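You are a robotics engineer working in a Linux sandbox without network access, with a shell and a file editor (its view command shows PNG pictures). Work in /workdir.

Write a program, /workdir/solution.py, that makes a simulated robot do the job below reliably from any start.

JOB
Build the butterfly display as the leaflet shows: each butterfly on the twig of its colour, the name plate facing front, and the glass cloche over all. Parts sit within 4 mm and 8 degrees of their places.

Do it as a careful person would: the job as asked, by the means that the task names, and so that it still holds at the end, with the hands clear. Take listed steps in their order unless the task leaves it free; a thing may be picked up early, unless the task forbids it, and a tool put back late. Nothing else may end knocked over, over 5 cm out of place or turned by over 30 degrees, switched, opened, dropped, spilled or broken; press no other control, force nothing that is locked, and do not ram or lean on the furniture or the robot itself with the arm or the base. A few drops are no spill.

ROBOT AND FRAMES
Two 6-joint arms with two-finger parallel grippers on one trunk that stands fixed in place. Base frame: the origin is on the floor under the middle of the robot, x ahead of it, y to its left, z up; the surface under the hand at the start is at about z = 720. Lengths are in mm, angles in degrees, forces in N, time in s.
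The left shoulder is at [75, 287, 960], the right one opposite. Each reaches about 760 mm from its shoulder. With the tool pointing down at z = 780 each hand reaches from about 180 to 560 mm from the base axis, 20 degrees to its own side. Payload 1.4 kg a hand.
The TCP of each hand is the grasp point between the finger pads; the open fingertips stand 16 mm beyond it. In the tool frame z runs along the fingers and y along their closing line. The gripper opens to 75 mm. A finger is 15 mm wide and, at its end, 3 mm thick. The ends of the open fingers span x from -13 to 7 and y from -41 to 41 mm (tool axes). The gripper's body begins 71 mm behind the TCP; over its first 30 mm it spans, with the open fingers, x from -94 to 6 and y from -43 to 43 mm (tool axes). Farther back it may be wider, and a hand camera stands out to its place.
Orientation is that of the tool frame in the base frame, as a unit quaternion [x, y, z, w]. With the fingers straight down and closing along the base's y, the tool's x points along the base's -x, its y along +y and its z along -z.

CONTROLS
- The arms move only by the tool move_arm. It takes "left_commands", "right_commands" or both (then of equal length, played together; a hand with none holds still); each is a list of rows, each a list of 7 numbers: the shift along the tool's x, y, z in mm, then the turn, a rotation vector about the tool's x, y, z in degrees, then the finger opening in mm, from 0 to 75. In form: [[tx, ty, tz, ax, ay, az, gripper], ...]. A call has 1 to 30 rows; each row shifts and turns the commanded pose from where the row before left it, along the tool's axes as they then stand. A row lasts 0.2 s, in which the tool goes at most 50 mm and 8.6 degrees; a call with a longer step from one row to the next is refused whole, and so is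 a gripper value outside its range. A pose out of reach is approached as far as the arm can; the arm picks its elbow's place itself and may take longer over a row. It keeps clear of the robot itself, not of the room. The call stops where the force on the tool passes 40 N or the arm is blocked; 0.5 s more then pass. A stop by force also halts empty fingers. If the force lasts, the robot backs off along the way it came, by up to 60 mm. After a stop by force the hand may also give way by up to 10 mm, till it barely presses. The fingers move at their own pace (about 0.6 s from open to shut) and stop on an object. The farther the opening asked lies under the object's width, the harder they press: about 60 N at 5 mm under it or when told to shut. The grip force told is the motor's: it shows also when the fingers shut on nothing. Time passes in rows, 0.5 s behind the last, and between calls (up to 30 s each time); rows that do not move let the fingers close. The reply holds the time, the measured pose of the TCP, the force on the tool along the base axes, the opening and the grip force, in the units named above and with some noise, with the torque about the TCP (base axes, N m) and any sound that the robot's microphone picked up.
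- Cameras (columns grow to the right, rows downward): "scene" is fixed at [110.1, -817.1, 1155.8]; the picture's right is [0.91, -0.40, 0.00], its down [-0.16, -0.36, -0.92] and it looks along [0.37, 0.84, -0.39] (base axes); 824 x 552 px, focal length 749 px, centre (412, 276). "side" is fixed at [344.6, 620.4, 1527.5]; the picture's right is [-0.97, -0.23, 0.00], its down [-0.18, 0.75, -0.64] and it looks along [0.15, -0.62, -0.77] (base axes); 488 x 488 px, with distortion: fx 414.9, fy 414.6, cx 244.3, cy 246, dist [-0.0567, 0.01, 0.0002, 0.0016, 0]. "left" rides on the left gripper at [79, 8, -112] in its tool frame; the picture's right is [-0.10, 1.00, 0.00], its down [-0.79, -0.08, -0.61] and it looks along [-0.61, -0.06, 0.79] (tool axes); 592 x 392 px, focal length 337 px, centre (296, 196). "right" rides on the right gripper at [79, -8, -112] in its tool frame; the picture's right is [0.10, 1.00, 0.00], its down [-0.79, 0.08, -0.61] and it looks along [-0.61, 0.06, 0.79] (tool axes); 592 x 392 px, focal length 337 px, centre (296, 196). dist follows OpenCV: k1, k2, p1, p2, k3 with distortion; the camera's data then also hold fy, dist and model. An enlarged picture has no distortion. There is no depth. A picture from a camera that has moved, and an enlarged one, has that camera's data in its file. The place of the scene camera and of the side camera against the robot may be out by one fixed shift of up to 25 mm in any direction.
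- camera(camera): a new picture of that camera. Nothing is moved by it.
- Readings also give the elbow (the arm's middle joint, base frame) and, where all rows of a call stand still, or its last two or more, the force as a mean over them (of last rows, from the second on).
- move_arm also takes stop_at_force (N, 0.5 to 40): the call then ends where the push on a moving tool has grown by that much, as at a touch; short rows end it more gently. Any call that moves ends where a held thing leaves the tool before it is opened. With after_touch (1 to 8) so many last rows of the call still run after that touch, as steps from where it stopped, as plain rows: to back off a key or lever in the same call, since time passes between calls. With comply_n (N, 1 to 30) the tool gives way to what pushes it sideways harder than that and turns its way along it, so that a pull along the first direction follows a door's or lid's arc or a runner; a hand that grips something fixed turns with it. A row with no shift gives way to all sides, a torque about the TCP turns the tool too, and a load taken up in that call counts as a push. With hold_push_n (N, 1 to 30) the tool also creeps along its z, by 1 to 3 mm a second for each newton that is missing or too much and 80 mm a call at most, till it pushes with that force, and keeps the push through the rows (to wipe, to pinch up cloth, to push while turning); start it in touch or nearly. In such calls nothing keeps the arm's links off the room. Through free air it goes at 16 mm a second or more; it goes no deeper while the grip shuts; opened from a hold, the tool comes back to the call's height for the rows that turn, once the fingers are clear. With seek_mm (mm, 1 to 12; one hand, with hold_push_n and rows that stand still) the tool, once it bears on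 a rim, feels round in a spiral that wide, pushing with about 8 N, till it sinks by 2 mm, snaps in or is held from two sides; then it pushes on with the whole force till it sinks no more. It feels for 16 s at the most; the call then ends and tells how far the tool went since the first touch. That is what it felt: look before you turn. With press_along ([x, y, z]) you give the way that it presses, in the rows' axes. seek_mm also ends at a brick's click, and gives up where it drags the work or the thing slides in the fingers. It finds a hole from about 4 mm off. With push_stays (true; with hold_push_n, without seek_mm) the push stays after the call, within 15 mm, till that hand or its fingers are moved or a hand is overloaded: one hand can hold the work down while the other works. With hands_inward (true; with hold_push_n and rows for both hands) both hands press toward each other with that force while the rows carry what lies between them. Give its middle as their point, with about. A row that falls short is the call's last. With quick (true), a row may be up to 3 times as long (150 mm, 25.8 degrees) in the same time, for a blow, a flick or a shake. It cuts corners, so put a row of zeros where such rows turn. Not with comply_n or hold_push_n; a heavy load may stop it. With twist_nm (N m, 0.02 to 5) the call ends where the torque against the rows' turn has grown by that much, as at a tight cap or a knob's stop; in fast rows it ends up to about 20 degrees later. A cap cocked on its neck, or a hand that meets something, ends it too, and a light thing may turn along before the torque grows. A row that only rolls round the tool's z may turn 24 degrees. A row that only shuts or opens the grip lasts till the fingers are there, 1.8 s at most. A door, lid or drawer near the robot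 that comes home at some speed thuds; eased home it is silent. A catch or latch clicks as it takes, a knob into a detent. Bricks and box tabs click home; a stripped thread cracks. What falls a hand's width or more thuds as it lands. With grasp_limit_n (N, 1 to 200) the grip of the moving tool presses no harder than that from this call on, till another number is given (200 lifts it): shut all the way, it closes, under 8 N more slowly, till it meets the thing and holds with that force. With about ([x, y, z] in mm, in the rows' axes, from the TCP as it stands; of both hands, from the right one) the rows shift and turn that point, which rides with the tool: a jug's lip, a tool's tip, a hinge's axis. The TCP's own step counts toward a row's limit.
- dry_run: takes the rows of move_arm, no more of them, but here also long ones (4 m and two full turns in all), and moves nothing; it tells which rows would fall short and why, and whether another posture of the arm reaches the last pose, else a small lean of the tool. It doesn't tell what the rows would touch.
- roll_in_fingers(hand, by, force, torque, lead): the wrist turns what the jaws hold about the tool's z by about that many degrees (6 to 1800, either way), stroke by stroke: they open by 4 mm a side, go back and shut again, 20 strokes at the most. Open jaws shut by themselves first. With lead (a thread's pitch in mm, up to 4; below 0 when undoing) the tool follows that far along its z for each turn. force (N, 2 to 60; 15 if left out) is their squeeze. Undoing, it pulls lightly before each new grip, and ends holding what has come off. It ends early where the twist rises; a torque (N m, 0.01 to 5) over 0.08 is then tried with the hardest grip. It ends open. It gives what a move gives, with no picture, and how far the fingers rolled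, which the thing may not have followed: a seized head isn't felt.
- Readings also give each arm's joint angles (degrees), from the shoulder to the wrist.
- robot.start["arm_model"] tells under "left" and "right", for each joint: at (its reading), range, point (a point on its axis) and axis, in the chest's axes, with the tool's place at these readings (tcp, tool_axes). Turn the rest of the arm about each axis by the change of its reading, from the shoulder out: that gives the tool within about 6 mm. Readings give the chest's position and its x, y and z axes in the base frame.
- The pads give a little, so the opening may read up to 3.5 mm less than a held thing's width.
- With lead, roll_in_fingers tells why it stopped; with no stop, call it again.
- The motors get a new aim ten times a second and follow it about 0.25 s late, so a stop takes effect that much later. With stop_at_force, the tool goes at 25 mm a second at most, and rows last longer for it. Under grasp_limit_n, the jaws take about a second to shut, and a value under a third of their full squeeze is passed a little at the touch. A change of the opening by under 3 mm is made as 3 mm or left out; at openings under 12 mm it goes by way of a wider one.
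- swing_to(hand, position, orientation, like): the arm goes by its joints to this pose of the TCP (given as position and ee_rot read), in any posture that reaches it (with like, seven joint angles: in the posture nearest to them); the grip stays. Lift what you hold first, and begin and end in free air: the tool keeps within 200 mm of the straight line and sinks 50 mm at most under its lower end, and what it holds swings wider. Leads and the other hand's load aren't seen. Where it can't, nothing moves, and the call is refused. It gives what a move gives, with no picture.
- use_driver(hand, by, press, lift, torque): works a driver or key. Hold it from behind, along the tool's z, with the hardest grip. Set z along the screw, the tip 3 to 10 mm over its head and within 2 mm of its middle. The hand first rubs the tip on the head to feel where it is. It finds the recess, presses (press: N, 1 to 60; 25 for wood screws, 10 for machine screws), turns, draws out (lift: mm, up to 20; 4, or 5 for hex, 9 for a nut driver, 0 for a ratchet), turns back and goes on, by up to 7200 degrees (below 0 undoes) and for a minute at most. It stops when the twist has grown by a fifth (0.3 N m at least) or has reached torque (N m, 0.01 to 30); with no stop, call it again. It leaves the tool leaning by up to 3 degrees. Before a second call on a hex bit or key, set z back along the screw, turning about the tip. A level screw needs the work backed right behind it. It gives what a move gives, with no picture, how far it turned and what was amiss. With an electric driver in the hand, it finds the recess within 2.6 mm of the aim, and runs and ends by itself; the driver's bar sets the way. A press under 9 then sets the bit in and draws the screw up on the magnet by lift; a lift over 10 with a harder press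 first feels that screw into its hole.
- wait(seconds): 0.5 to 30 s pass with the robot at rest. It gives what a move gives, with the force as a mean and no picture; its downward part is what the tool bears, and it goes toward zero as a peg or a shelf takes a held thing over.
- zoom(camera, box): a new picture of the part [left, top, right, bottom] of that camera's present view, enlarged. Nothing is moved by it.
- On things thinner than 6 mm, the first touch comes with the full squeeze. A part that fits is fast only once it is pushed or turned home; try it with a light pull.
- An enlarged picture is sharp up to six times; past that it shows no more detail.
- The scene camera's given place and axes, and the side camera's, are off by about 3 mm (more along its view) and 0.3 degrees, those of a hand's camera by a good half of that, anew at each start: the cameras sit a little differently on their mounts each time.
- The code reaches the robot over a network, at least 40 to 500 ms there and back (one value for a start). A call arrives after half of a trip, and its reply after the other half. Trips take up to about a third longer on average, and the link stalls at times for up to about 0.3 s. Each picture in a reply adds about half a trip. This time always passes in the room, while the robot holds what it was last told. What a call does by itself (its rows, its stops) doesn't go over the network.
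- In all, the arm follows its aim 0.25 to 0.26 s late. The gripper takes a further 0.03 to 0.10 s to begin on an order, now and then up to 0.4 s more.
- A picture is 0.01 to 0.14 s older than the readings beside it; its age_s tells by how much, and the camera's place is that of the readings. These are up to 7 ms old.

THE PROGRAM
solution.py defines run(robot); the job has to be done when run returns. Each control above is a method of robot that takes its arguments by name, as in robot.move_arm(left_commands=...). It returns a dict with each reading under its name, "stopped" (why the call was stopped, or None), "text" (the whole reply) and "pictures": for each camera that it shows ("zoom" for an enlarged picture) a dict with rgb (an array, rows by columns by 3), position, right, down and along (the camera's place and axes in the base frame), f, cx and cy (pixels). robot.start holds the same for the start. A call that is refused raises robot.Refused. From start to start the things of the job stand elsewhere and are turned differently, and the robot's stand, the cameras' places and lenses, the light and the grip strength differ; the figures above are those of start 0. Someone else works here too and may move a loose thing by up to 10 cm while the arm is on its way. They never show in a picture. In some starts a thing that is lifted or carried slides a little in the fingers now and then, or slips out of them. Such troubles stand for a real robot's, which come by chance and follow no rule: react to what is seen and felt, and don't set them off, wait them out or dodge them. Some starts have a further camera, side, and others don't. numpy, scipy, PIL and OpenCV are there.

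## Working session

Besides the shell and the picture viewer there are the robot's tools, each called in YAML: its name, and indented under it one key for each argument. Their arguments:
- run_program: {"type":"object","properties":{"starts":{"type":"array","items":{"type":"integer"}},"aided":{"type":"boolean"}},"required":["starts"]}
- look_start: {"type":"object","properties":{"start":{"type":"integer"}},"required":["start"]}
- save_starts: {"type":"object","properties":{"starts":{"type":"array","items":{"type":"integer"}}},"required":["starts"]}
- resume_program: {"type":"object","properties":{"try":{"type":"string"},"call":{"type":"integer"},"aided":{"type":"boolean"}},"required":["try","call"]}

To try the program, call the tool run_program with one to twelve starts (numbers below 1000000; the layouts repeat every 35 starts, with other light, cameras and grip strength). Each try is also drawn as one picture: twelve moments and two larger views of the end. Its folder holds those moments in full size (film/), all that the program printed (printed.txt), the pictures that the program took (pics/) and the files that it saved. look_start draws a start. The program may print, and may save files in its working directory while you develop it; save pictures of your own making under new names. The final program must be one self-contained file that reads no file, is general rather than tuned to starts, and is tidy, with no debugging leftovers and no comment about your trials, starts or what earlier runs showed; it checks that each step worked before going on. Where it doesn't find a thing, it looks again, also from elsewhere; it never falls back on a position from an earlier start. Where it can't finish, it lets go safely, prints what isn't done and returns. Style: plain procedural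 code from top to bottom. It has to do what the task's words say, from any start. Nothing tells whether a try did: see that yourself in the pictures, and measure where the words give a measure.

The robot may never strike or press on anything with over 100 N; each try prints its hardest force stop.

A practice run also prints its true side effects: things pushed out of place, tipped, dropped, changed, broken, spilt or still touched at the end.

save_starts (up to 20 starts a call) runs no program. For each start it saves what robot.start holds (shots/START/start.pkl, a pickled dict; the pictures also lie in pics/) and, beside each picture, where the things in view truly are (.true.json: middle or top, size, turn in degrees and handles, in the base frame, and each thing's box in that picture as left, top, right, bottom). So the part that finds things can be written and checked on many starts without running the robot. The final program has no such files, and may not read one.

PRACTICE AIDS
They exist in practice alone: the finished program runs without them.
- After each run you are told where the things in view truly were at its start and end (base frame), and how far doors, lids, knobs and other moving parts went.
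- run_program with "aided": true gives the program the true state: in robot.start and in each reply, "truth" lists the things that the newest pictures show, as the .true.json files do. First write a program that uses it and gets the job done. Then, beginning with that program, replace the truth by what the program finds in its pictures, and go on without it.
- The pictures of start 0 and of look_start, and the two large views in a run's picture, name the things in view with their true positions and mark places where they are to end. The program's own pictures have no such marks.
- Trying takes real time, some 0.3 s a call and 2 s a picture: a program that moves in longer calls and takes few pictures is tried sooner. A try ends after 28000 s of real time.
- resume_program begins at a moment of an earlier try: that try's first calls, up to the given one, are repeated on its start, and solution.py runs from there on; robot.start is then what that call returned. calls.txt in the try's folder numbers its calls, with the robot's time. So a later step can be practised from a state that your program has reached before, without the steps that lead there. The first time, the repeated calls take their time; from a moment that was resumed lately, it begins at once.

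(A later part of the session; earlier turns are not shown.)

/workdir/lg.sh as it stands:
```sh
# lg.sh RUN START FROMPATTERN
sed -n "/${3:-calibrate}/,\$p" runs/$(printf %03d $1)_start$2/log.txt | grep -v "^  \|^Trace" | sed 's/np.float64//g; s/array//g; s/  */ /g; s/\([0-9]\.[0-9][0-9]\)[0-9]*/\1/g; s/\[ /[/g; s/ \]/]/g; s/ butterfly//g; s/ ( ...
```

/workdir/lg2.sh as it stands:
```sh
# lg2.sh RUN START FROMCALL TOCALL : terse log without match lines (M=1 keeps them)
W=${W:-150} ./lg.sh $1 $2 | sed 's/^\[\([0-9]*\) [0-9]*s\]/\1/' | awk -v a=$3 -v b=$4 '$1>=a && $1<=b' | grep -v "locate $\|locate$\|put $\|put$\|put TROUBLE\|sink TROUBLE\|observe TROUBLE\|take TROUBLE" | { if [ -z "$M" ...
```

run_program:
  starts: [151,184,188,260,222,176]

```text
start 151: the program ran to its end; ended at 1639 s after 917 calls; force stops 0; side effects: none; picture: runs/042_start151/film.png
truly, at the start (base frame, mm): round cloche base middle [477.0, -49.0, 747.0], turned -91.0 degrees; lower branch middle [318.0, 119.0, 746.0], turned 145.0 degrees; blue butterfly middle [452.0, -308.0, 763.0], turned -91.0 degrees; orange butterfly middle [527.0, -340.0, 763.0], turned -91.0 degrees; white butterfly middle [377.0, -352.0, 763.0], turned -91.0 degrees; green butterfly middle [530.0, -190.0, 763.0], turned -91.0 degrees; upper branch middle [600.0, 137.0, 764.0], turned -125.0 degrees; yellow butterfly middle [375.0, -427.0, 763.0], turned -91.0 degrees; red butterfly middle [528.0, -265.0, 763.0], turned -91.0 degrees; pink butterfly middle [378.0, -277.0, 763.0], turned -91.0 degrees; teal butterfly middle [451.0, -383.0, 763.0], turned -91.0 degrees; purple butterfly middle [454.0, -233.0, 763.0], turned -91.0 degrees; snail shell middle [388.0, 392.0, 744.0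], turned 78.0 degrees; toadstool middle [281.0, 268.0, 740.0], turned 41.0 degrees; fir cone middle [489.0, 173.0, 751.0], turned -105.0 degrees; butterfly name plate middle [337.0, -46.0, 748.0], turned -91.0 degrees
truly, at the end (base frame, mm): round cloche base middle [477.0, -49.0, 747.0], turned -91.0 degrees; lower branch middle [498.0, -49.0, 784.0], turned -91.0 degrees; blue butterfly middle [484.0, 4.0, 816.0], turned -91.0 degrees; orange butterfly middle [479.0, -100.0, 816.0], turned -91.0 degrees; white butterfly middle [523.0, -26.0, 816.0], turned -87.0 degrees; green butterfly middle [522.0, -74.0, 816.0], turned -91.0 degrees; upper branch middle [478.0, -49.0, 837.0], turned -91.0 degrees; yellow butterfly middle [455.0, -17.0, 870.0], turned -88.0 degrees; red butterfly middle [453.0, -78.0, 870.0], turned -92.0 degrees; pink butterfly middle [505.0, -14.0, 870.0], turned -91.0 degrees; teal butterfly middle [502.0, -82.0, 870.0], turned -92.0 degrees; purple butterfly middle [482.0, -48.0, 889.0], turned -92.0 degrees; snail shell middle [443.0, -48.0, 773.0], turned 56.0 degrees; toadstool middle [444.0, -5.0, 778.0], turned 23.0 degrees; fir cone middle [443.0, -91.0, 779.0], turned 98.0 degrees; butterfly name plate middle [418.0, -47.0, 771.0], turned -91.0 degrees

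start 184: the program ran to its end; ended at 1352 s after 860 calls; force stops 0; side effects: none; picture: runs/042_start184/film.png
truly, at the start (base frame, mm): round cloche base middle [431.0, -158.0, 747.0], turned -90.0 degrees; lower branch middle [362.0, 32.0, 765.0], turned -90.0 degrees; blue butterfly middle [410.0, -418.0, 763.0], turned -90.0 degrees; orange butterfly middle [485.0, -448.0, 763.0], turned -90.0 degrees; white butterfly middle [335.0, -463.0, 763.0], turned -90.0 degrees; green butterfly middle [485.0, -298.0, 763.0], turned -90.0 degrees; upper branch middle [470.0, 27.0, 764.0], turned -90.0 degrees; yellow butterfly middle [335.0, -538.0, 763.0], turned -90.0 degrees; red butterfly middle [485.0, -373.0, 763.0], turned -90.0 degrees; pink butterfly middle [335.0, -388.0, 763.0], turned -90.0 degrees; teal butterfly middle [410.0, -493.0, 763.0], turned -90.0 degrees; purple butterfly middle [410.0, -343.0, 763.0], turned -90.0 degrees; snail shell middle [340.0, 325.0, 735.0], turned 58.0 degrees; toadstool middle [369.0, 148.0, 750.0], turned -90.0 degrees; fir cone middle [299.0, 275.0, 751.0], turned 70.0 degrees; butterfly name plate middle [291.0, -158.0, 748.0], turned -90.0 degrees
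truly, at the end (base frame, mm): round cloche base middle [431.0, -158.0, 747.0], turned -90.0 degrees; lower branch middle [450.0, -159.0, 784.0], turned -91.0 degrees; blue butterfly middle [436.0, -106.0, 816.0], turned -91.0 degrees; orange butterfly middle [434.0, -211.0, 816.0], turned -90.0 degrees; white butterfly middle [477.0, -133.0, 816.0], turned -91.0 degrees; green butterfly middle [475.0, -186.0, 816.0], turned -91.0 degrees; upper branch middle [432.0, -159.0, 837.0], turned -90.0 degrees; yellow butterfly middle [410.0, -129.0, 870.0], turned -90.0 degrees; red butterfly middle [408.0, -188.0, 870.0], turned -90.0 degrees; pink butterfly middle [455.0, -124.0, 870.0], turned -90.0 degrees; teal butterfly middle [456.0, -193.0, 870.0], turned -91.0 degrees; purple butterfly middle [434.0, -158.0, 889.0], turned -90.0 degrees; snail shell middle [397.0, -158.0, 773.0], turned -43.0 degrees; toadstool middle [397.0, -115.0, 778.0], turned 144.0 degrees; fir cone middle [397.0, -201.0, 779.0], turned -79.0 degrees; butterfly name plate middle [371.0, -158.0, 771.0], turned -90.0 degrees

start 188: the program ran to its end; ended at 1504 s after 859 calls; force stops 0; side effects: none; picture: runs/042_start188/film.png
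truly, at the start (base frame, mm): round cloche base middle [466.0, -101.0, 747.0], turned -90.0 degrees; lower branch middle [420.0, 66.0, 753.0], turned -179.0 degrees; blue butterfly middle [445.0, -361.0, 763.0], turned -90.0 degrees; orange butterfly middle [520.0, -392.0, 763.0], turned -90.0 degrees; white butterfly middle [370.0, -406.0, 763.0], turned -90.0 degrees; green butterfly middle [520.0, -242.0, 763.0], turned -90.0 degrees; upper branch middle [603.0, 76.0, 755.0], turned 28.0 degrees; yellow butterfly middle [370.0, -481.0, 763.0], turned -90.0 degrees; red butterfly middle [520.0, -317.0, 763.0], turned -90.0 degrees; pink butterfly middle [370.0, -331.0, 763.0], turned -90.0 degrees; teal butterfly middle [445.0, -436.0, 763.0], turned -90.0 degrees; purple butterfly middle [445.0, -286.0, 763.0], turned -90.0 degrees; snail shell middle [326.0, 310.0, 744.0], turned -171.0 degrees; toadstool middle [480.0, 377.0, 741.0], turned -151.0 degrees; fir cone middle [331.0, 159.0, 751.0], turned -156.0 degrees; butterfly name plate middle [326.0, -101.0, 748.0], turned -90.0 degrees
truly, at the end (base frame, mm): round cloche base middle [466.0, -101.0, 747.0], turned -90.0 degrees; lower branch middle [486.0, -101.0, 784.0], turned -91.0 degrees; blue butterfly middle [469.0, -50.0, 816.0], turned -93.0 degrees; orange butterfly middle [469.0, -155.0, 816.0], turned -90.0 degrees; white butterfly middle [512.0, -75.0, 816.0], turned -91.0 degrees; green butterfly middle [511.0, -128.0, 816.0], turned -91.0 degrees; upper branch middle [467.0, -101.0, 837.0], turned -90.0 degrees; yellow butterfly middle [444.0, -73.0, 870.0], turned -90.0 degrees; red butterfly middle [444.0, -130.0, 870.0], turned -90.0 degrees; pink butterfly middle [491.0, -69.0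, 870.0], turned -92.0 degrees; teal butterfly middle [492.0, -136.0, 870.0], turned -90.0 degrees; purple butterfly middle [470.0, -100.0, 889.0], turned -90.0 degrees; snail shell middle [431.0, -101.0, 773.0], turned -125.0 degrees; toadstool middle [432.0, -58.0, 778.0], turned 154.0 degrees; fir cone middle [432.0, -145.0, 779.0], turned 28.0 degrees; butterfly name plate middle [406.0, -101.0, 771.0], turned -90.0 degrees

start 260: the program ran to its end; ended at 1313 s after 892 calls; force stops 0; side effects: none; picture: runs/042_start260/film.png
truly, at the start (base frame, mm): round cloche base middle [472.0, -100.0, 747.0], turned -90.0 degrees; lower branch middle [417.0, 105.0, 754.0], turned 94.0 degrees; blue butterfly middle [452.0, -360.0, 763.0], turned -90.0 degrees; orange butterfly middle [527.0, -390.0, 763.0], turned -90.0 degrees; white butterfly middle [377.0, -405.0, 763.0], turned -90.0 degrees; green butterfly middle [527.0, -240.0, 763.0], turned -90.0 degrees; upper branch middle [312.0, 103.0, 764.0], turned 95.0 degrees; yellow butterfly middle [377.0, -480.0, 763.0], turned -90.0 degrees; red butterfly middle [527.0, -315.0, 763.0], turned -90.0 degrees; pink butterfly middle [377.0, -330.0, 763.0], turned -90.0 degrees; teal butterfly middle [452.0, -435.0, 763.0], turned -90.0 degrees; purple butterfly middle [452.0, -285.0, 763.0], turned -90.0 degrees; snail shell middle [335.0, 209.0, 744.0], turned -10.0 degrees; toadstool middle [321.0, 289.0, 750.0], turned -163.0 degrees; fir cone middle [418.0, 231.0, 739.0], turned -75.0 degrees; butterfly name plate middle [332.0, -100.0, 748.0], turned -90.0 degrees
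truly, at the end (base frame, mm): round cloche base middle [472.0, -100.0, 747.0], turned -90.0 degrees; lower branch middle [492.0, -100.0, 784.0], turned -91.0 degrees; blue butterfly middle [479.0, -48.0, 816.0], turned -92.0 degrees; orange butterfly middle [475.0, -152.0, 816.0], turned -90.0 degrees; white butterfly middle [516.0, -74.0, 816.0], turned -92.0 degrees; green butterfly middle [518.0, -126.0, 816.0], turned -90.0 degrees; upper branch middle [473.0, -100.0, 837.0], turned -91.0 degrees; yellow butterfly middle [451.0, -70.0, 870.0], turned -92.0 degrees; red butterfly middle [451.0, -128.0, 870.0], turned -90.0 degrees; pink butterfly middle [499.0, -65.0, 870.0], turned -91.0 degrees; teal butterfly middle [496.0, -133.0, 870.0], turned -89.0 degrees; purple butterfly middle [476.0, -101.0, 889.0], turned -89.0 degrees; snail shell middle [438.0, -101.0, 773.0], turned -63.0 degrees; toadstool middle [438.0, -58.0, 778.0], turned 0.0 degrees; fir cone middle [438.0, -143.0, 779.0], turned -83.0 degrees; butterfly name plate middle [412.0, -100.0, 771.0], turned -90.0 degrees

start 222: the program ran to its end; ended at 1234 s after 860 calls; force stops 0; side effects: none; picture: runs/042_start222/film.png
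truly, at the start (base frame, mm): round cloche base middle [518.0, -60.0, 747.0], turned -90.0 degrees; lower branch middle [376.0, 158.0, 754.0], turned 20.0 degrees; blue butterfly middle [498.0, -320.0, 763.0], turned -90.0 degrees; orange butterfly middle [573.0, -350.0, 763.0], turned -90.0 degrees; white butterfly middle [423.0, -365.0, 763.0], turned -90.0 degrees; green butterfly middle [573.0, -200.0, 763.0], turned -90.0 degrees; upper branch middle [537.0, 133.0, 764.0], turned 36.0 degrees; yellow butterfly middle [423.0, -440.0, 763.0], turned -90.0 degrees; red butterfly middle [573.0, -275.0, 763.0], turned -90.0 degrees; pink butterfly middle [423.0, -290.0, 763.0], turned -90.0 degrees; teal butterfly middle [498.0, -395.0, 763.0], turned -90.0 degrees; purple butterfly middle [498.0, -245.0, 763.0], turned -90.0 degrees; snail shell middle [374.0, 225.0, 744.0], turned 38.0 degrees; toadstool middle [379.0, 355.0, 750.0], turned 12.0 degrees; fir cone middle [474.0, 427.0, 742.0], turned -4.0 degrees; butterfly name plate middle [378.0, -60.0, 748.0], turned -90.0 degrees
truly, at the end (base frame, mm): round cloche base middle [518.0, -60.0, 747.0], turned -90.0 degrees; lower branch middle [538.0, -60.0, 784.0], turned -91.0 degrees; blue butterfly middle [523.0, -7.0, 816.0], turned -92.0 degrees; orange butterfly middle [521.0, -111.0, 816.0], turned -91.0 degrees; white butterfly middle [564.0, -34.0, 816.0], turned -91.0 degrees; green butterfly middle [563.0, -84.0, 816.0], turned -93.0 degrees; upper branch middle [520.0, -60.0, 837.0], turned -90.0 degrees; yellow butterfly middle [495.0, -29.0, 870.0], turned -93.0 degrees; red butterfly middle [496.0, -89.0, 870.0], turned -90.0 degrees; pink butterfly middle [543.0, -25.0, 870.0], turned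 -88.0 degrees; teal butterfly middle [542.0, -94.0, 870.0], turned -91.0 degrees; purple butterfly middle [523.0, -61.0, 889.0], turned -91.0 degrees; snail shell middle [484.0, -60.0, 773.0], turned 148.0 degrees; toadstool middle [483.0, -17.0, 778.0], turned 119.0 degrees; fir cone middle [484.0, -103.0, 779.0], turned -130.0 degrees; butterfly name plate middle [458.0, -60.0, 771.0], turned -90.0 degrees

start 176: the program ran to its end; ended at 2023 s after 1090 calls; force stops 0; side effects: none; picture: runs/042_start176/film.png
truly, at the start (base frame, mm): round cloche base middle [523.0, -104.0, 747.0], turned -89.0 degrees; lower branch middle [529.0, 69.0, 748.0], turned -95.0 degrees; blue butterfly middle [506.0, -364.0, 763.0], turned -89.0 degrees; orange butterfly middle [582.0, -393.0, 763.0], turned -89.0 degrees; white butterfly middle [432.0, -410.0, 763.0], turned -89.0 degrees; green butterfly middle [580.0, -243.0, 763.0], turned -89.0 degrees; upper branch middle [637.0, 86.0, 764.0], turned 137.0 degrees; yellow butterfly middle [433.0, -485.0, 763.0], turned -89.0 degrees; red butterfly middle [581.0, -318.0, 763.0], turned -89.0 degrees; pink butterfly middle [431.0, -335.0, 763.0], turned -89.0 degrees; teal butterfly middle [507.0, -439.0, 763.0], turned -89.0 degrees; purple butterfly middle [505.0, -289.0, 763.0], turned -89.0 degrees; snail shell middle [448.0, 162.0, 744.0], turned 126.0 degrees; toadstool middle [375.0, 246.0, 750.0], turned 94.0 degrees; fir cone middle [374.0, 309.0, 751.0], turned -114.0 degrees; butterfly name plate middle [383.0, -106.0, 748.0], turned -89.0 degrees
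truly, at the end (base frame, mm): round cloche base middle [523.0, -104.0, 747.0], turned -89.0 degrees; lower branch middle [543.0, -103.0, 784.0], turned -87.0 degrees; blue butterfly middle [523.0, -50.0, 816.0], turned -88.0 degrees; orange butterfly middle [530.0, -154.0, 816.0], turned -90.0 degrees; white butterfly middle [566.0, -74.0, 816.0], turned -87.0 degrees; green butterfly middle [570.0, -126.0, 816.0], turned -87.0 degrees; upper branch middle [524.0, -104.0, 837.0], turned -88.0 degrees; yellow butterfly middle [501.0, -75.0, 870.0], turned -89.0 degrees; red butterfly middle [502.0, -135.0, 870.0], turned -88.0 degrees; pink butterfly middle [549.0, -69.0, 870.0], turned -88.0 degrees; teal butterfly middle [548.0, -136.0, 870.0], turned -87.0 degrees; purple butterfly middle [526.0, -102.0, 889.0], turned -90.0 degrees; snail shell middle [489.0, -104.0, 773.0], turned 78.0 degrees; toadstool middle [488.0, -61.0, 778.0], turned -149.0 degrees; fir cone middle [489.0, -147.0, 779.0], turned 105.0 degrees; butterfly name plate middle [463.0, -104.0, 771.0], turned -89.0 degrees
```

```bash
cd /workdir; for s in 151 184 188 260 222 176; do echo == $s; grep -hE "DROP|PRINT|ABORT| ! |STOP|is_seated cloche True" runs/042_start$s/log.txt | cut -c1-130; done
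```

```text
== 151
[184 359s] plan toadstool merit -49 left [ 0  0 18] y0 p-160 STOP [-154. -118.    2.  119.  102.   -6.] (6.1s)
[209 412s] plan toadstool merit -32 right [ 1  0 17] y-180 p-110 STOP [-147. -440.  -32.  -65.   55.   83.] (2.8s)
[678 1218s] PRINT purple butterfly: it does not go in; trying again
[701 1250s] PRINT purple butterfly: it does not go in; trying again
[915 1632s] is_seated cloche True [-0.  -1.7  0.3  0.  -0.  -0. ] (0.0s)
[917 1639s] PRINT The display is complete.
[917 1639s] PRINT calls 917 robot time 1639 real 2063 cpu 204 rss 526
== 184
[858 1345s] is_seated cloche True [-1.4  0.   0.7 -0.  -0.   0. ] (0.0s)
[860 1352s] PRINT The display is complete.
[860 1352s] PRINT calls 860 robot time 1352 real 1706 cpu 208 rss 518
== 188
[857 1496s] is_seated cloche True [ 0.5 -1.6  0.9  0.   0.   0. ] (0.0s)
[859 1504s] PRINT The display is complete.
[859 1504s] PRINT calls 859 robot time 1504 real 1736 cpu 159 rss 521
== 260
[85 155s] plan fir cone merit -74 left [ 2  0 18] y-10 p130 STOP [-152. -104.  -26.   75.   58.  -51.] (26.8s)
[109 210s] plan fir cone merit -29 right [ 2  0 17] y170 p-95 STOP [-146. -104.  -26.   77.   64.  -77.] (7.7s)
[890 1306s] is_seated cloche True [-0.9 -1.9 -0.3  0.  -0.  -0. ] (0.0s)
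[892 1313s] PRINT The display is complete.
[892 1313s] PRINT calls 892 robot time 1313 real 1611 cpu 194 rss 509
== 222
[858 1227s] is_seated cloche True [ 1.3 -0.4  1.   0.   0.   0. ] (0.0s)
[860 1234s] PRINT The display is complete.
[860 1234s] PRINT calls 860 robot time 1234 real 1503 cpu 168 rss 506
== 176
[116 253s] PRINT fir cone: it does not go in; trying again
[556 1041s] plan upper branch merit -21 left [-1  0 64] y150 p45 STOP [-150.  113.  -36.   -0.   -0.   86.] (5.3s)
[616 1164s] PRINT upper branch: it does not go in; trying again
[800 1480s] PRINT teal butterfly: it does not go in; trying again
[822 1512s] PRINT teal butterfly: its own hand's camera does not make out the upper branch; trying again
[824 1518s] plan teal butterfly merit -34 right [-1  0 18] y-101 p-13 STOP [ -95. -230.  -31.    0.    0.    0.] (2.9s)
[855 1577s] PRINT teal butterfly: it is no longer where it was
[1088 2014s] is_seated cloche True [ 0.2 -2.2  0.3  0.   0.   0. ] (0.0s)
[1090 2022s] PRINT The display is complete.
[1090 2022s] PRINT calls 1090 robot time 2022 real 2285 cpu 200 rss 542
```

```bash
cd /workdir && export OMP_NUM_THREADS=1 && grep -E "registered.*lower branch" runs/042_start176/log.txt | awk '{for(i=1;i<=NF;i++) if($i=="yaw") printf "%s:%s ", substr($1,2), $(i+1)}'; echo; W=150 ./lg2.sh 42 176 775 862
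```

```text
361:0.1 367:0.1 372:0.1 378:0.2 386:-0.5 389:0.3 394:0.2 415:0.3 419:0.3 425:0.3 432:0.2 435:-0.2 440:-0.2 461:-0.2 466:-0.2 471:-0.1 476:-0.3 481:0.0 505:-0.2 511:-0.1 515:-0.1 520:-0.1 526:-0.2 531:0.0 536:0.2 547:0.1 547:0.1 547:0.1 547:0.1 602:0.0 606:0.0 609:-0.0 615:0.0 623:-0.1 627:-0.1 634:-0.1 637:0.0 642:-0.1 966:2.0 966:2.1 966:2.1 966:2.1 
782 take width 10.6
787 #294 upper branch s0.83 tilt 0.8 yaw -0.0
787 fit_held #295 s0.77 d[1. -1. 1. -3.7 -0.5 0.1]
787 off [0.4 0.9 25. -4.2 -0.9 0.4]
792 #296 upper branch s0.83 tilt 0.8 yaw -0.0
792 fit_held #297 s0.81 d[0.5 -0.2 -0.1 1.4 -0.3 0.]
792 off [0.1 -1.2 16.4 1.1 -0.3 -0.3]
799 #298 upper branch s0.76 tilt 6.9 yaw 1.7
799 fit_held #299 s0.81 d[-0.3 -0.5 0. -1.6 0.1 -0.]
799 off [-1. 0.9 11.9 -5.7 -5.1 -2.]
800 PRINT teal: it does not go in; trying again
802 plan teal merit -21 right [-1 1 19] y-102 p-12
807 #300 upper branch s0.66 tilt 0.4 yaw 0.7
807 fit_held #301 s0.79 d[0.3 1. 1.4 -0.8 -0. -0.]
807 off [3.7 0.4 22.1 4.1 4. 0.7]
812 #302 upper branch s0.84 tilt 0.5 yaw 0.7
812 fit_held #303 s0.87 d[-0.4 -0.6 -0.7 -0.4 -0. -0.]
812 off [-0.2 -0.4 15.4 -0.5 0.7 -0.]
817 #304 upper branch s0.82 tilt 0.5 yaw 0.7
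817 fit_held #305 s0.85 d[0.4 0.2 0.3 0.2 0. -0.]
817 off [0.4 1. 17.1 0.3 -0.4 0.1]
822 #306 upper branch s0.59 tilt 9.1 yaw 2.5
822 PRINT teal: its own hand's camera does not make out the upper branch; trying again
824 plan teal merit -34 right [-1 0 18] y-101 p-13 STOP [-95. -230. -31. 0. 0. 0.]
830 #307 tray s0.97 tilt 0.0 yaw 0.0
830 fit_held #308 s0.81 d[-1. 0. -0.5 -0. 0.2 0.]
830 off [0.1 -0.3 22.8 0.2 0.2 -0.1]
833 #309 tray s0.97 tilt 0.0 yaw 0.0
833 fit_held #310 s0.82 d[0.6 -0.2 -0.1 0. -0.1 0.]
833 off [0.5 -0.8 16.7 0.1 -0.1 -0.1]
838 #311 tray s0.96 tilt 0.0 yaw 0.0
838 fit_held #312 s0.77 d[-0.4 -0.4 -0.5 -0.1 0.5 0.]
838 off [0.1 -0.5 6.8 0. 0.4 -0.1]
841 #313 tray s0.97 tilt 0.0 yaw 0.0
841 fit_held #314 s0.77 d[-0.1 -0.4 -0.4 -0.5 0.4 -0.]
841 off [0.3 -0.4 1. -0.4 0.3 -0.3]
841 sink [0.7 0. 1.1]
844 ===== teal
849 is_seated teal False [-120.3 -199.6 -95.8 -7.1 -11.8 -0.3]
849 plan teal merit -16 right [0 -1 20] y-101 p-25
855 PRINT teal: it is no longer where it was
855 ===== teal
859 is_seated teal False [-121. -200.2 -95.6 -12.8 -9. 18.8]
859 plan teal merit -19 right [0 0 18] y-101 p-25
```

```bash
cd /workdir && wc -l src/*.py
```

```text
   229 src/a_geometry.py
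   233 src/b_shapes.py
   345 src/c_vision.py
   295 src/d_motion.py
   168 src/e_looking.py
   371 src/f_finding.py
   235 src/g_planning.py
   426 src/h_handling.py
    79 src/z_main.py
  2381 total
```

```bash
cd /workdir && cat src/h_handling.py
```

```text
# ---------------------------------------------------------------- handling

HOVER, EMPTY, GENTLE_GRIP, FULL_GRIP, CLOCHE_MASS = 12.0, 0.4, 40, 200, 0.54
HELD_DOUBTS = {"cloche": (3, 3, 3, 1.5, 1.5, 0.1), "name plate": (1, 2, 2, 4, 0.2, 0.5),
               **dict.fromkeys(BUTTERFLIES, (2, 2, 2, 4, 4, 0.2))}
CLOCHE_STAGES = (185, 150, 104, 60, 24)


def check_hold(cell, arm):
    """Notices when the fingers have lost their part, or when it has slid down and they have it by a thinner place."""
    name = arm["holds"]
    if name and arm["width"] < EMPTY:
        cell["hints"][name] = place = tool_of(arm)[:2, 3]
        if name == "cloche":
            seat = seat_of(cell, name)[:3, 3]
            cell["poses"][name] = shift(seat if norm(place - seat[:2]) < 30 else np.r_[place, TRAY])
        arm.update(holds=None, load=0.0)
        raise Trouble("it is not in the fingers")
    if name and arm["width"] < arm["gripped"] - 5:
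        slid = shift(0, 0, -30 if name in BUTTERFLIES else -10) @ held_pose(arm)
        arm.update(held=inv(tool_of(arm)) @ slid, gripped=arm["width"])


def back_off(cell, arm):
    """Opens the fingers a little and draws the hand back along them; at the end of its reach it leans for that."""
    set_fingers(cell, arm, min(max(arm["width"], arm["gripped"]) + SPARE_OPENING - 2, OPEN))
    tool = tool_of(arm)
    for back, speed in ((14, 0.15), (BACK_OFF, 0.4)):
        pose = tool @ shift(0, 0, -back)
        for _ in range(5):
            if np.isnan(motor_joints(arm, pose)).any():
                pose = moved(pose, np.array([0, 0, 0, 0, -2.0, 0]), pose[:3, 3])
        nudge(cell, arm, pose, speed=speed)


def lift(cell, arm, height):
    """Raises the held part straight up, slowly at first."""
    start, done = arm["joints"], 0
    while done < height:
        done = min(done + (40 if done else 16), height)
        drive(cell, arm, arm["aim"] + raised(arm, start, done) - arm["joints"], 0.3 if done > 16 else 0.15)
        check_hold(cell, arm)


def glance(cell, arm, name, pose):
    """A part's pose as one picture by the hand before it shows it; a rough outline does not tell its distance."""
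    (point, radius), doubt = focus_of(name, pose, 8), (2.5, 0.1) if name == "cloche" else (2, 0.5)
    picture = photograph(cell, arm, point, radius)
    if len(outline(picture, name, pose, standing_pieces(cell, [name]))[0]) < 20:
        return pose
    seen, rating = match(cell, [picture], name, pose, doubt)
    if rating < 0.45:
        for step in ring(4.5, 0, sides=8) @ picture["pose"][:3, :3].T:
            other, other_rating = match(cell, [picture], name, shift(step) @ pose, doubt)
            if other_rating - 0.1 > rating:
                seen, rating = other, other_rating - 0.1
    if rating < 0.3:
        raise Trouble("it is no longer where it was")
    view = unit(point - picture["pose"][:3, 3]) * (name in ("snail", "fir cone"))
    return shift(view * (view @ (point - middle_of(name, seen)))) @ seen


def take(cell, name, move):
    """Grips and lifts a part as planned, unless the last looks on the way show it seated; tells whether it did."""
    arm, pose = cell["arms"][move["hand"]], cell["poses"][name]
    grip = move["aim"] @ move["tool"]
    arm.update(opening=min(move["width"] + SPARE_OPENING, OPEN), gripped=move["width"])
    travel(cell, arm, motor_joints(arm, pose @ grip @ shift(0, 0, -BACK_OFF)))
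    for back in (BACK_OFF, 20):
        settle(cell, arm, pose @ grip @ shift(0, 0, -back), 2.5)
        pose = glance(cell, arm, name, pose)
    cell["poses"][name] = pose
    if is_seated(cell, name):
        nudge(cell, arm, pose @ grip @ shift(0, 0, -BACK_OFF))
        return False
    settle(cell, arm, pose @ grip @ shift(0, 0, -7), 1.5, 2)
    settle(cell, arm, pose @ grip, 1.0)
    set_fingers(cell, arm, 0.0, grasp_limit_n=FULL_GRIP if name == "cloche" else GENTLE_GRIP)
    if not max(move["width"] - 4.5, EMPTY) < arm["width"] < move["width"] + 4:
        back_off(cell, arm)
        raise Trouble("the fingers did not shut on it")
    if name in BUTTERFLIES:
        set_fingers(cell, arm, 0.0, grasp_limit_n=FULL_GRIP)
    held = inv(move["tool"]) if name == "name plate" else inv(tool_of(arm)) @ pose @ move["aim"]
    arm.update(holds=name, held=held, drift=np.zeros(3), watched=np.zeros(3), gripped=arm["width"],
               load=CLOCHE_MASS * (name == "cloche"))
    cell["poses"].pop(name)
    lift(cell, arm, CLOCHE_LIFT if name == "cloche" else LIFT)
    return True


def watch(cell, arm, points, distances):
    """Brings the other hand's camera to a new side from which it sees these points.

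    It looks along the fingers' closing line if it can, as their own camera looks across that.
    """
    watcher, middle = other_arm(cell, arm), points.mean(axis=0)
    joints, eyes = viewpoints(watcher, middle, distances, (0, 12, 24, 34, 44, 54))
    blockers = standing_pieces(cell) + arm_pieces(arm, arm["joints"], arm["width"])
    blockers += placed_pieces(arm["holds"], held_pose(arm))
    blind, views = np.mean([hidden(point, eyes, blockers) for point in points], axis=0), unit(eyes - middle)
    if arm["holds"] == "cloche":
        slant = 60 * (unit(views[:, :2]) @ unit(arm["watched"][:2])) ** 2 + 60 * np.abs(views[:, 2] - 0.6)
    else:
        slant = 9 / (0.15 + (views @ tool_of(arm)[:3, 1]) ** 2) + 10 * views[:, 2]
        slant += 15 * (views @ arm["watched"] > 0.96)
    costs = (70 * blind + slant + norm(eyes - middle) / 25 + np.abs(joints - watcher["joints"]).max(axis=1) / 15
             + RANDOM.uniform(0, 3, len(eyes)))
    if not go_to_best(cell, watcher, joints, costs, 35) and arm["holds"] == "cloche":
        raise Trouble("the other hand finds no place to watch from")
    arm["watched"] = unit((tool_of(watcher) @ watcher["camera"])[:3, 3] - middle)


def watch_rim(cell, arm):
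    watch(cell, arm, apply(held_pose(arm), ring(82, 0, sides=12)) * (1, 1, 0.7), (340, 400, 460))


def pictures_of(cell, arm, seat):
    """Pictures of the held part and its seat: by its own hand's camera, then by the other's."""
    name, pose, watcher = arm["holds"], held_pose(arm), other_arm(cell, arm)
    if name != "cloche":
        point = (middle_of(name, pose) + seat[:3, 3]) / 2
        return [photograph(cell, each, point, SHAPES[name]["radius"] + 25) for each in (arm, watcher)]
    point, radius = (pose[:3, 3] + seat[:3, 3]) / 2, 90 + 0.35 * (pose[2, 3] - seat[2, 3])
    pictures = [photograph(cell, arm, *focus_of(name, pose, 8)), photograph(cell, watcher, point, radius)]
    watch_rim(cell, arm)
    return pictures + [photograph(cell, watcher, point, radius)]


def shares_found(fit):
    """For each picture of a fit, the share of the outline that was found; little outline counts as mostly found."""
    return (fit["found"] + 7) / (fit["sought"] + 10)


def fit_held(cell, pictures, name, start):
    """Fits a held part near a pose; the farther off a fit lies, the better its outline has to match.

    Outline that a fit puts out of sight counts as not found.
    """
    doubt, small = np.array(HELD_DOUBTS.get(name, (2, 2, 2, 4, 4, 4))), name != "cloche"
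    blockers, top = standing_pieces(cell), apply(start, 1.4 * SHAPES[name]["middle"])
    expected = [0.8 * len(outline(picture, name, start, blockers)[0]) for picture in pictures]

    def merit(fit):
        change, share = inv(start) @ fit["pose"], fit["found"].sum() / (fit["sought"].sum() + 10)
        return share + shares_found(fit).mean() - 0.04 * np.sqrt(norm(change[:3, 3]) + tilt_of(change))

    def best_from(poses, widening):
        poses = [*poses, search(pictures, name, [start], widening * doubt, blockers)[0]]
        fits = [fit_edges(pictures, name, pose, doubt, blockers, slack=TIGHT) for pose in poses]
        return max((dict(fit, sought=np.maximum(fit["sought"], expected)) for fit in fits), key=merit)

    tipped = moved(start, np.r_[np.diag(doubt)[3:5], -np.diag(doubt)[3:5]], top)
    along_view = shift(np.outer((-8, -4, 4, 8), unit(top - pictures[0]["pose"][:3, 3]))) @ start
    best = best_from([start, *tipped, *along_view] if small else [start], 1)
    for widening in (2, 3, 4):
        if shares_found(best).min() < (0.6 if small else 0.4):
            fit = best_from(shift(np.outer((-5, 5), (widening - 1) * UP)) @ start if small else [], widening)
            best = fit if merit(fit) > merit(best) + 0.1 else best
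    return best


def observe(cell, arm, host, place):
    """The held part's pose against its host as the cameras see it, and how far the arm's readings are out."""
    name, read = arm["holds"], held_pose(arm)
    taken = pictures_of(cell, arm, cell["poses"][host] @ place)
    taken[0]["pose"] = shift(arm["drift"]) @ taken[0]["pose"]
    pictures = registered(cell, taken, host, placed_pieces(name, read))
    if not pictures and host != "tray":
        raise HostMissing("the %s is not seen where it was" % host)
    if host in STANDS and pictures[0]["adrift"]:
        raise Trouble("its own hand's camera does not make out the %s" % host)
    pictures = pictures or taken
    change = apply(pictures[0]["pose"] @ inv(taken[0]["pose"]), read[:3, 3]) - read[:3, 3]
    for picture in pictures[1:]:
        picture["other_arm"] = [(piece, shift(arm["drift"] + change) @ pose) for piece, pose in picture["other_arm"]]
    fit = fit_held(cell, pictures, name, shift(change) @ read)
    if fit["support"] < 0.33 or (name != "cloche" and shares_found(fit).min() < 0.35):
        raise Trouble("it does not sit in the fingers as expected")
    return fit["pose"], arm["drift"] + change


def measure(cell, arm, host, place):
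    """Notes how the part is seen to sit in the fingers; gives the change in mm and degrees."""
    before = held_pose(arm)
    pose, arm["drift"] = observe(cell, arm, host, place)
    arm["held"] = inv(tool_of(arm)) @ pose
    change = inv(before) @ pose
    return norm(change[:3, 3]), tilt_of(change)


def over(cell, arm, host, place, height):
    """The tool's pose that has the held part at a height over a place on a host."""
    return shift(0, 0, height) @ cell["poses"][host] @ place @ inv(arm["held"])


def line_up(cell, arm, host, place, entry):
    """Brings the held part just over a place on a host, as both cameras see it."""
    if not try_travel(cell, arm, motor_joints(arm, over(cell, arm, host, place, entry + HOVER + 8))):
        travel(cell, arm, motor_joints(arm, over(cell, arm, host, place, entry + HOVER)))
    check_hold(cell, arm)
    settle(cell, arm, over(cell, arm, host, place, entry + HOVER), 2.5, 2)
    rings = [ring(radius, entry + height, sides=5)
             for radius, height in ((5, 1), (5, HOVER / 2), (5, HOVER), (5, HOVER + 5), (8, HOVER + entry + 2))]
    watch(cell, arm, apply(cell["poses"][host] @ place, np.concatenate(rings)), (230, 280, 340, 420, 520))
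    held, levels = arm["held"], []
    for index in range(5):
        distance, angle = measure(cell, arm, host, place)
        levels.append((cell["poses"][host] @ place)[2, 3])
        if levels[-1] < levels[0] - 2:
            arm["held"] = held
            raise Trouble("it presses on the %s" % host)
        stages = np.array([over(cell, arm, host, place, height) for height in (0, entry + 4.5)])
        if angle > 10 or joint_room(rough_joints(arm, stages)).min() < 0:
            raise Trouble("it has turned in the fingers")
        if index and distance < 1 and angle < 1.5:
            break
        settle(cell, arm, over(cell, arm, host, place, entry + 4.5), 1.2, 4)


def line_up_cloche(cell, arm, place):
    """Lowers the cloche over the display by stages, each after looks at its rim from two sides."""
    offset = held_pose(arm)[:3, 3] - (cell["poses"]["base"] @ place)[:3, 3]
    height = offset[2] if norm(offset[:2]) < 20 else CLOCHE_STAGES[0]
    if norm(offset[:2]) >= 20:
        travel(cell, arm, motor_joints(arm, over(cell, arm, "base", place, height + 3)))
    watch_rim(cell, arm)
    for stage in [height] + [stage for stage in CLOCHE_STAGES if stage < height - 5]:
        for step in np.linspace(height, stage, int((height - stage) / 16) + 2)[1:]:
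            settle(cell, arm, over(cell, arm, "base", place, step), 1.5, 3)
        for _ in range(4):
            if measure(cell, arm, "base", place)[0] < 2:
                break
            settle(cell, arm, over(cell, arm, "base", place, stage), 1.2, 4)
        height = stage


def sink(cell, arm, host, place, entry):
    """Lowers the held part into its seat, and sees at two depths that it is going in.

    Once it is in a branch, it takes that to the middle of its play.
    """
    def offset():
        return (inv(goal) @ held_pose(arm))[:3, 3]

    def aim(height, share):
        approach(cell, arm, goal @ shift(0, 0, height) @ inv(arm["held"]), share)
        check_hold(cell, arm)

    def is_seen_down_to(height):
        pose = observe(cell, arm, host, place)[0]
        seen = (inv(cell["poses"][host] @ place) @ pose)[:3, 3]
        return norm(seen[:2]) < 5 and seen[2] < height

    goal = cell["poses"][host] @ place
    for _ in range(2):
        for index in range(10):
            if norm(offset()[:2]) < 0.45 + 0.07 * index and entry - 0.5 < offset()[2] < entry + 3.5:
                break
            aim(entry + 2, 0.75)
        hovering = arm["aim"]
        for share in (1.0, 0.7):
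            if offset()[2] > entry - 4.5 and norm(offset()[:2]) < 3:
                aim(entry - 6, share)
        if offset()[2] < entry - 2:
            break
        drive(cell, arm, hovering, 0.15)
    if offset()[2] < entry - 2 and is_seen_down_to(entry - 2.8):
        middle = (true_seat(cell, host) if host in STANDS else cell["poses"][host]) @ place
        goal = frame(between(goal, middle, 0.6)[:3, :3], middle[:3, 3])
        for share in (1.0, 0.8, 0.8):
            if offset()[2] > 1.5 or (norm(offset()[:2]) > 1.5 and host in STANDS):
                aim(0.3, share)
        for index in range(3):
            if not is_seen_down_to(3.2):
                break
            if host not in STANDS or abs(yaws_of(cell, host)[1]) < 1.8 or index == 2:
                return
            way = (middle - true_seat(cell, host) @ spin(2, yaws_of(cell, host)[1]) @ place)[:2, 3]
            goal[:2, 3] = held_pose(arm)[:2, 3] + way
            aim(0.3, 1.0)
    drive(cell, arm, hovering, 0.15)
    raise Trouble("it does not go in")


def let_go(cell, arm, pose):
    """Eases the held part's weight off the arm and releases it; it then has this pose."""
    if arm["load"]:
        arm["load"] = 0.0
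        for _ in range(2):
            drive(cell, arm, arm["joints"], 0.1)
    cell["poses"][arm["holds"]] = pose
    arm["holds"] = None
    back_off(cell, arm)


def lay(cell, arm, pose):
    """Lays the held part on the tray at this pose, if there is a way there."""
    tool = pose @ inv(arm["held"])
    if not try_travel(cell, arm, motor_joints(arm, shift(0, 0, 25) @ tool)):
        return False
    settle(cell, arm, shift(0, 0, 10) @ tool, 2, 2)
    settle(cell, arm, tool, 1.5, 2)
    let_go(cell, arm, held_pose(arm))
    return True


def put(cell, arm, move):
    """Takes the held part to the end of a planned move and lets go of it there."""
    name = arm["holds"]
    host, entry = SEATS[name][0] if move["final"] else "tray", SEATS[name][2]
    place = inv(cell["poses"][host]) @ move["end"]
    if not move["final"] and height_over_floor(name, move["end"]) < 1:
        if not lay(cell, arm, move["end"]):
            raise Trouble("there is no clear way to where it can be gripped anew")
        return
    if name == "cloche":
        line_up_cloche(cell, arm, place)
    else:
        line_up(cell, arm, host, place, entry)
    sink(cell, arm, host, place, entry)
    let_go(cell, arm, cell["poses"][host] @ place)


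def set_down(cell, arm):
    """Lays the held part on a free place of the tray as it is held, and lets go."""
    name, cloud = arm["holds"], obstacles(cell, arm)
    for spot in free_spots(cloud, 0):
        for yaw, pitch in itertools.product((0, 40, -40), (0, 20, 35)):
            tool = shift(spot) @ pointing(yaw, pitch)
            tool = shift(0, 0, max(-height_over_floor(name, tool @ arm["held"]), TRAY + 22)) @ tool
            if joint_room(rough_joints(arm, tool)) > 3 and gap_at(arm, tool, arm["width"], cloud) > 3:
                if lay(cell, arm, tool @ arm["held"]):
                    return
    raise Trouble("there is no place to set it down")


def is_seated(cell, name):
    """Whether a part is in its seat; a butterfly that has been tried often, or has passed before, may be turned more."""
    error = inv(seat_of(cell, name)) @ cell["poses"][name]
    tilt, yaw, offset = tilt_of(error), np.abs(yaws_of(cell, name)).max(), apply(error, PIVOT) - PIVOT
    if name == "cloche":
        return norm(offset[:2]) < 5 and offset[2] < 3.2 and tilt < 2
    leeway = np.interp(cell["tries"][name], (1, 6, 9), (5, 6.3, 180)) + 0.8 * (name in cell["done"])
    straight = name in ROUND or yaw < (leeway if name in BUTTERFLIES else 20)
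    return norm(offset[:2]) < 4 and offset[2] < 3 and tilt < 10 and straight


def seen_seated(cell, pictures, name):
    """Whether these pictures show a part in its seat."""
    pictures = registered(cell, pictures, SEATS[name][0]) or pictures
    doubt = (2.5, 0.1) if name == "cloche" else (1.5, 3)
    pose, rating = match(cell, pictures, name, cell["poses"][name], doubt, (0.5, 0.08))
    if rating > 0.4:
        cell["poses"][name] = pose
    return rating > 0.4 and is_seated(cell, name)


def recover(cell, arm, move, trouble, attempt):
    """Lifts a part that did not go in; if its host is missing, makes way and looks for the base."""
    name, missing = arm["holds"], isinstance(trouble, HostMissing)
    if norm(held_pose(arm)[:2, 3] - move["end"][:2, 3]) < 25:
        height = CLOCHE_LIFT if name == "cloche" and (missing or attempt > 3) else 30
        lift(cell, arm, move["end"][2, 3] + height - held_pose(arm)[2, 3])
    if missing:
        if name != "cloche":
            try_travel(cell, arm, REST)
        seek_base(cell)


def deliver(cell, move):
    """Puts the held part down, by new plans if need be; gives the move that did it, or None if it was laid aside."""
    arm = cell["arms"][move["hand"]]
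    name = arm["holds"]
    for attempt in range(7):
        try:
            put(cell, arm, move)
            return move
        except Trouble as trouble:
            check_hold(cell, arm)
            if not arm["holds"]:
                raise
            print("%s: %s; trying again" % (name, trouble))
            recover(cell, arm, move, trouble, attempt)
        move = plan(cell, name, attempt > 3, move["away_from"])
        if not move:
            break
    return set_down(cell, arm)


def make_room(cell, name):
    """Moves the nearest loose part away from one that cannot be gripped where it lies."""
    point = middle_of(name, cell["poses"][name])
    gaps = {other: norm(apply(pose, SHAPES[other]["cloud"]) - point).min() for other, pose in cell["poses"].items()
            if other in LYING_TILT and other not in (name, *cell["done"])}
    for other in sorted((other for other in gaps if gaps[other] < 70), key=gaps.get):
        locate(cell, other)
        move = plan(cell, other, away_from=point)
        if move:
            if take(cell, other, move):
                deliver(cell, move)
            return


def install(cell, name):
    """Moves a part once, into its seat or toward it; tells whether it is then seen seated."""
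    locate(cell, name)
    if is_seated(cell, name):
        return True
    if name != "cloche":
        mind_cloche(cell, cell["poses"][name][:3, 3])
    move = plan(cell, name)
    if not move:
        if cell["tries"][name] > 1:
            make_room(cell, name)
        raise Trouble("no grip reaches both the part and its seat")
    if not take(cell, name, move):
        return True
    move = deliver(cell, move)
    if not move or not move["final"]:
        return False
    lookers = [move["hand"]] if name == "cloche" else HANDS
    pictures = [photograph(cell, cell["arms"][hand], *focus_of(name, move["end"], 25)) for hand in lookers]
    return seen_seated(cell, pictures, name)
```

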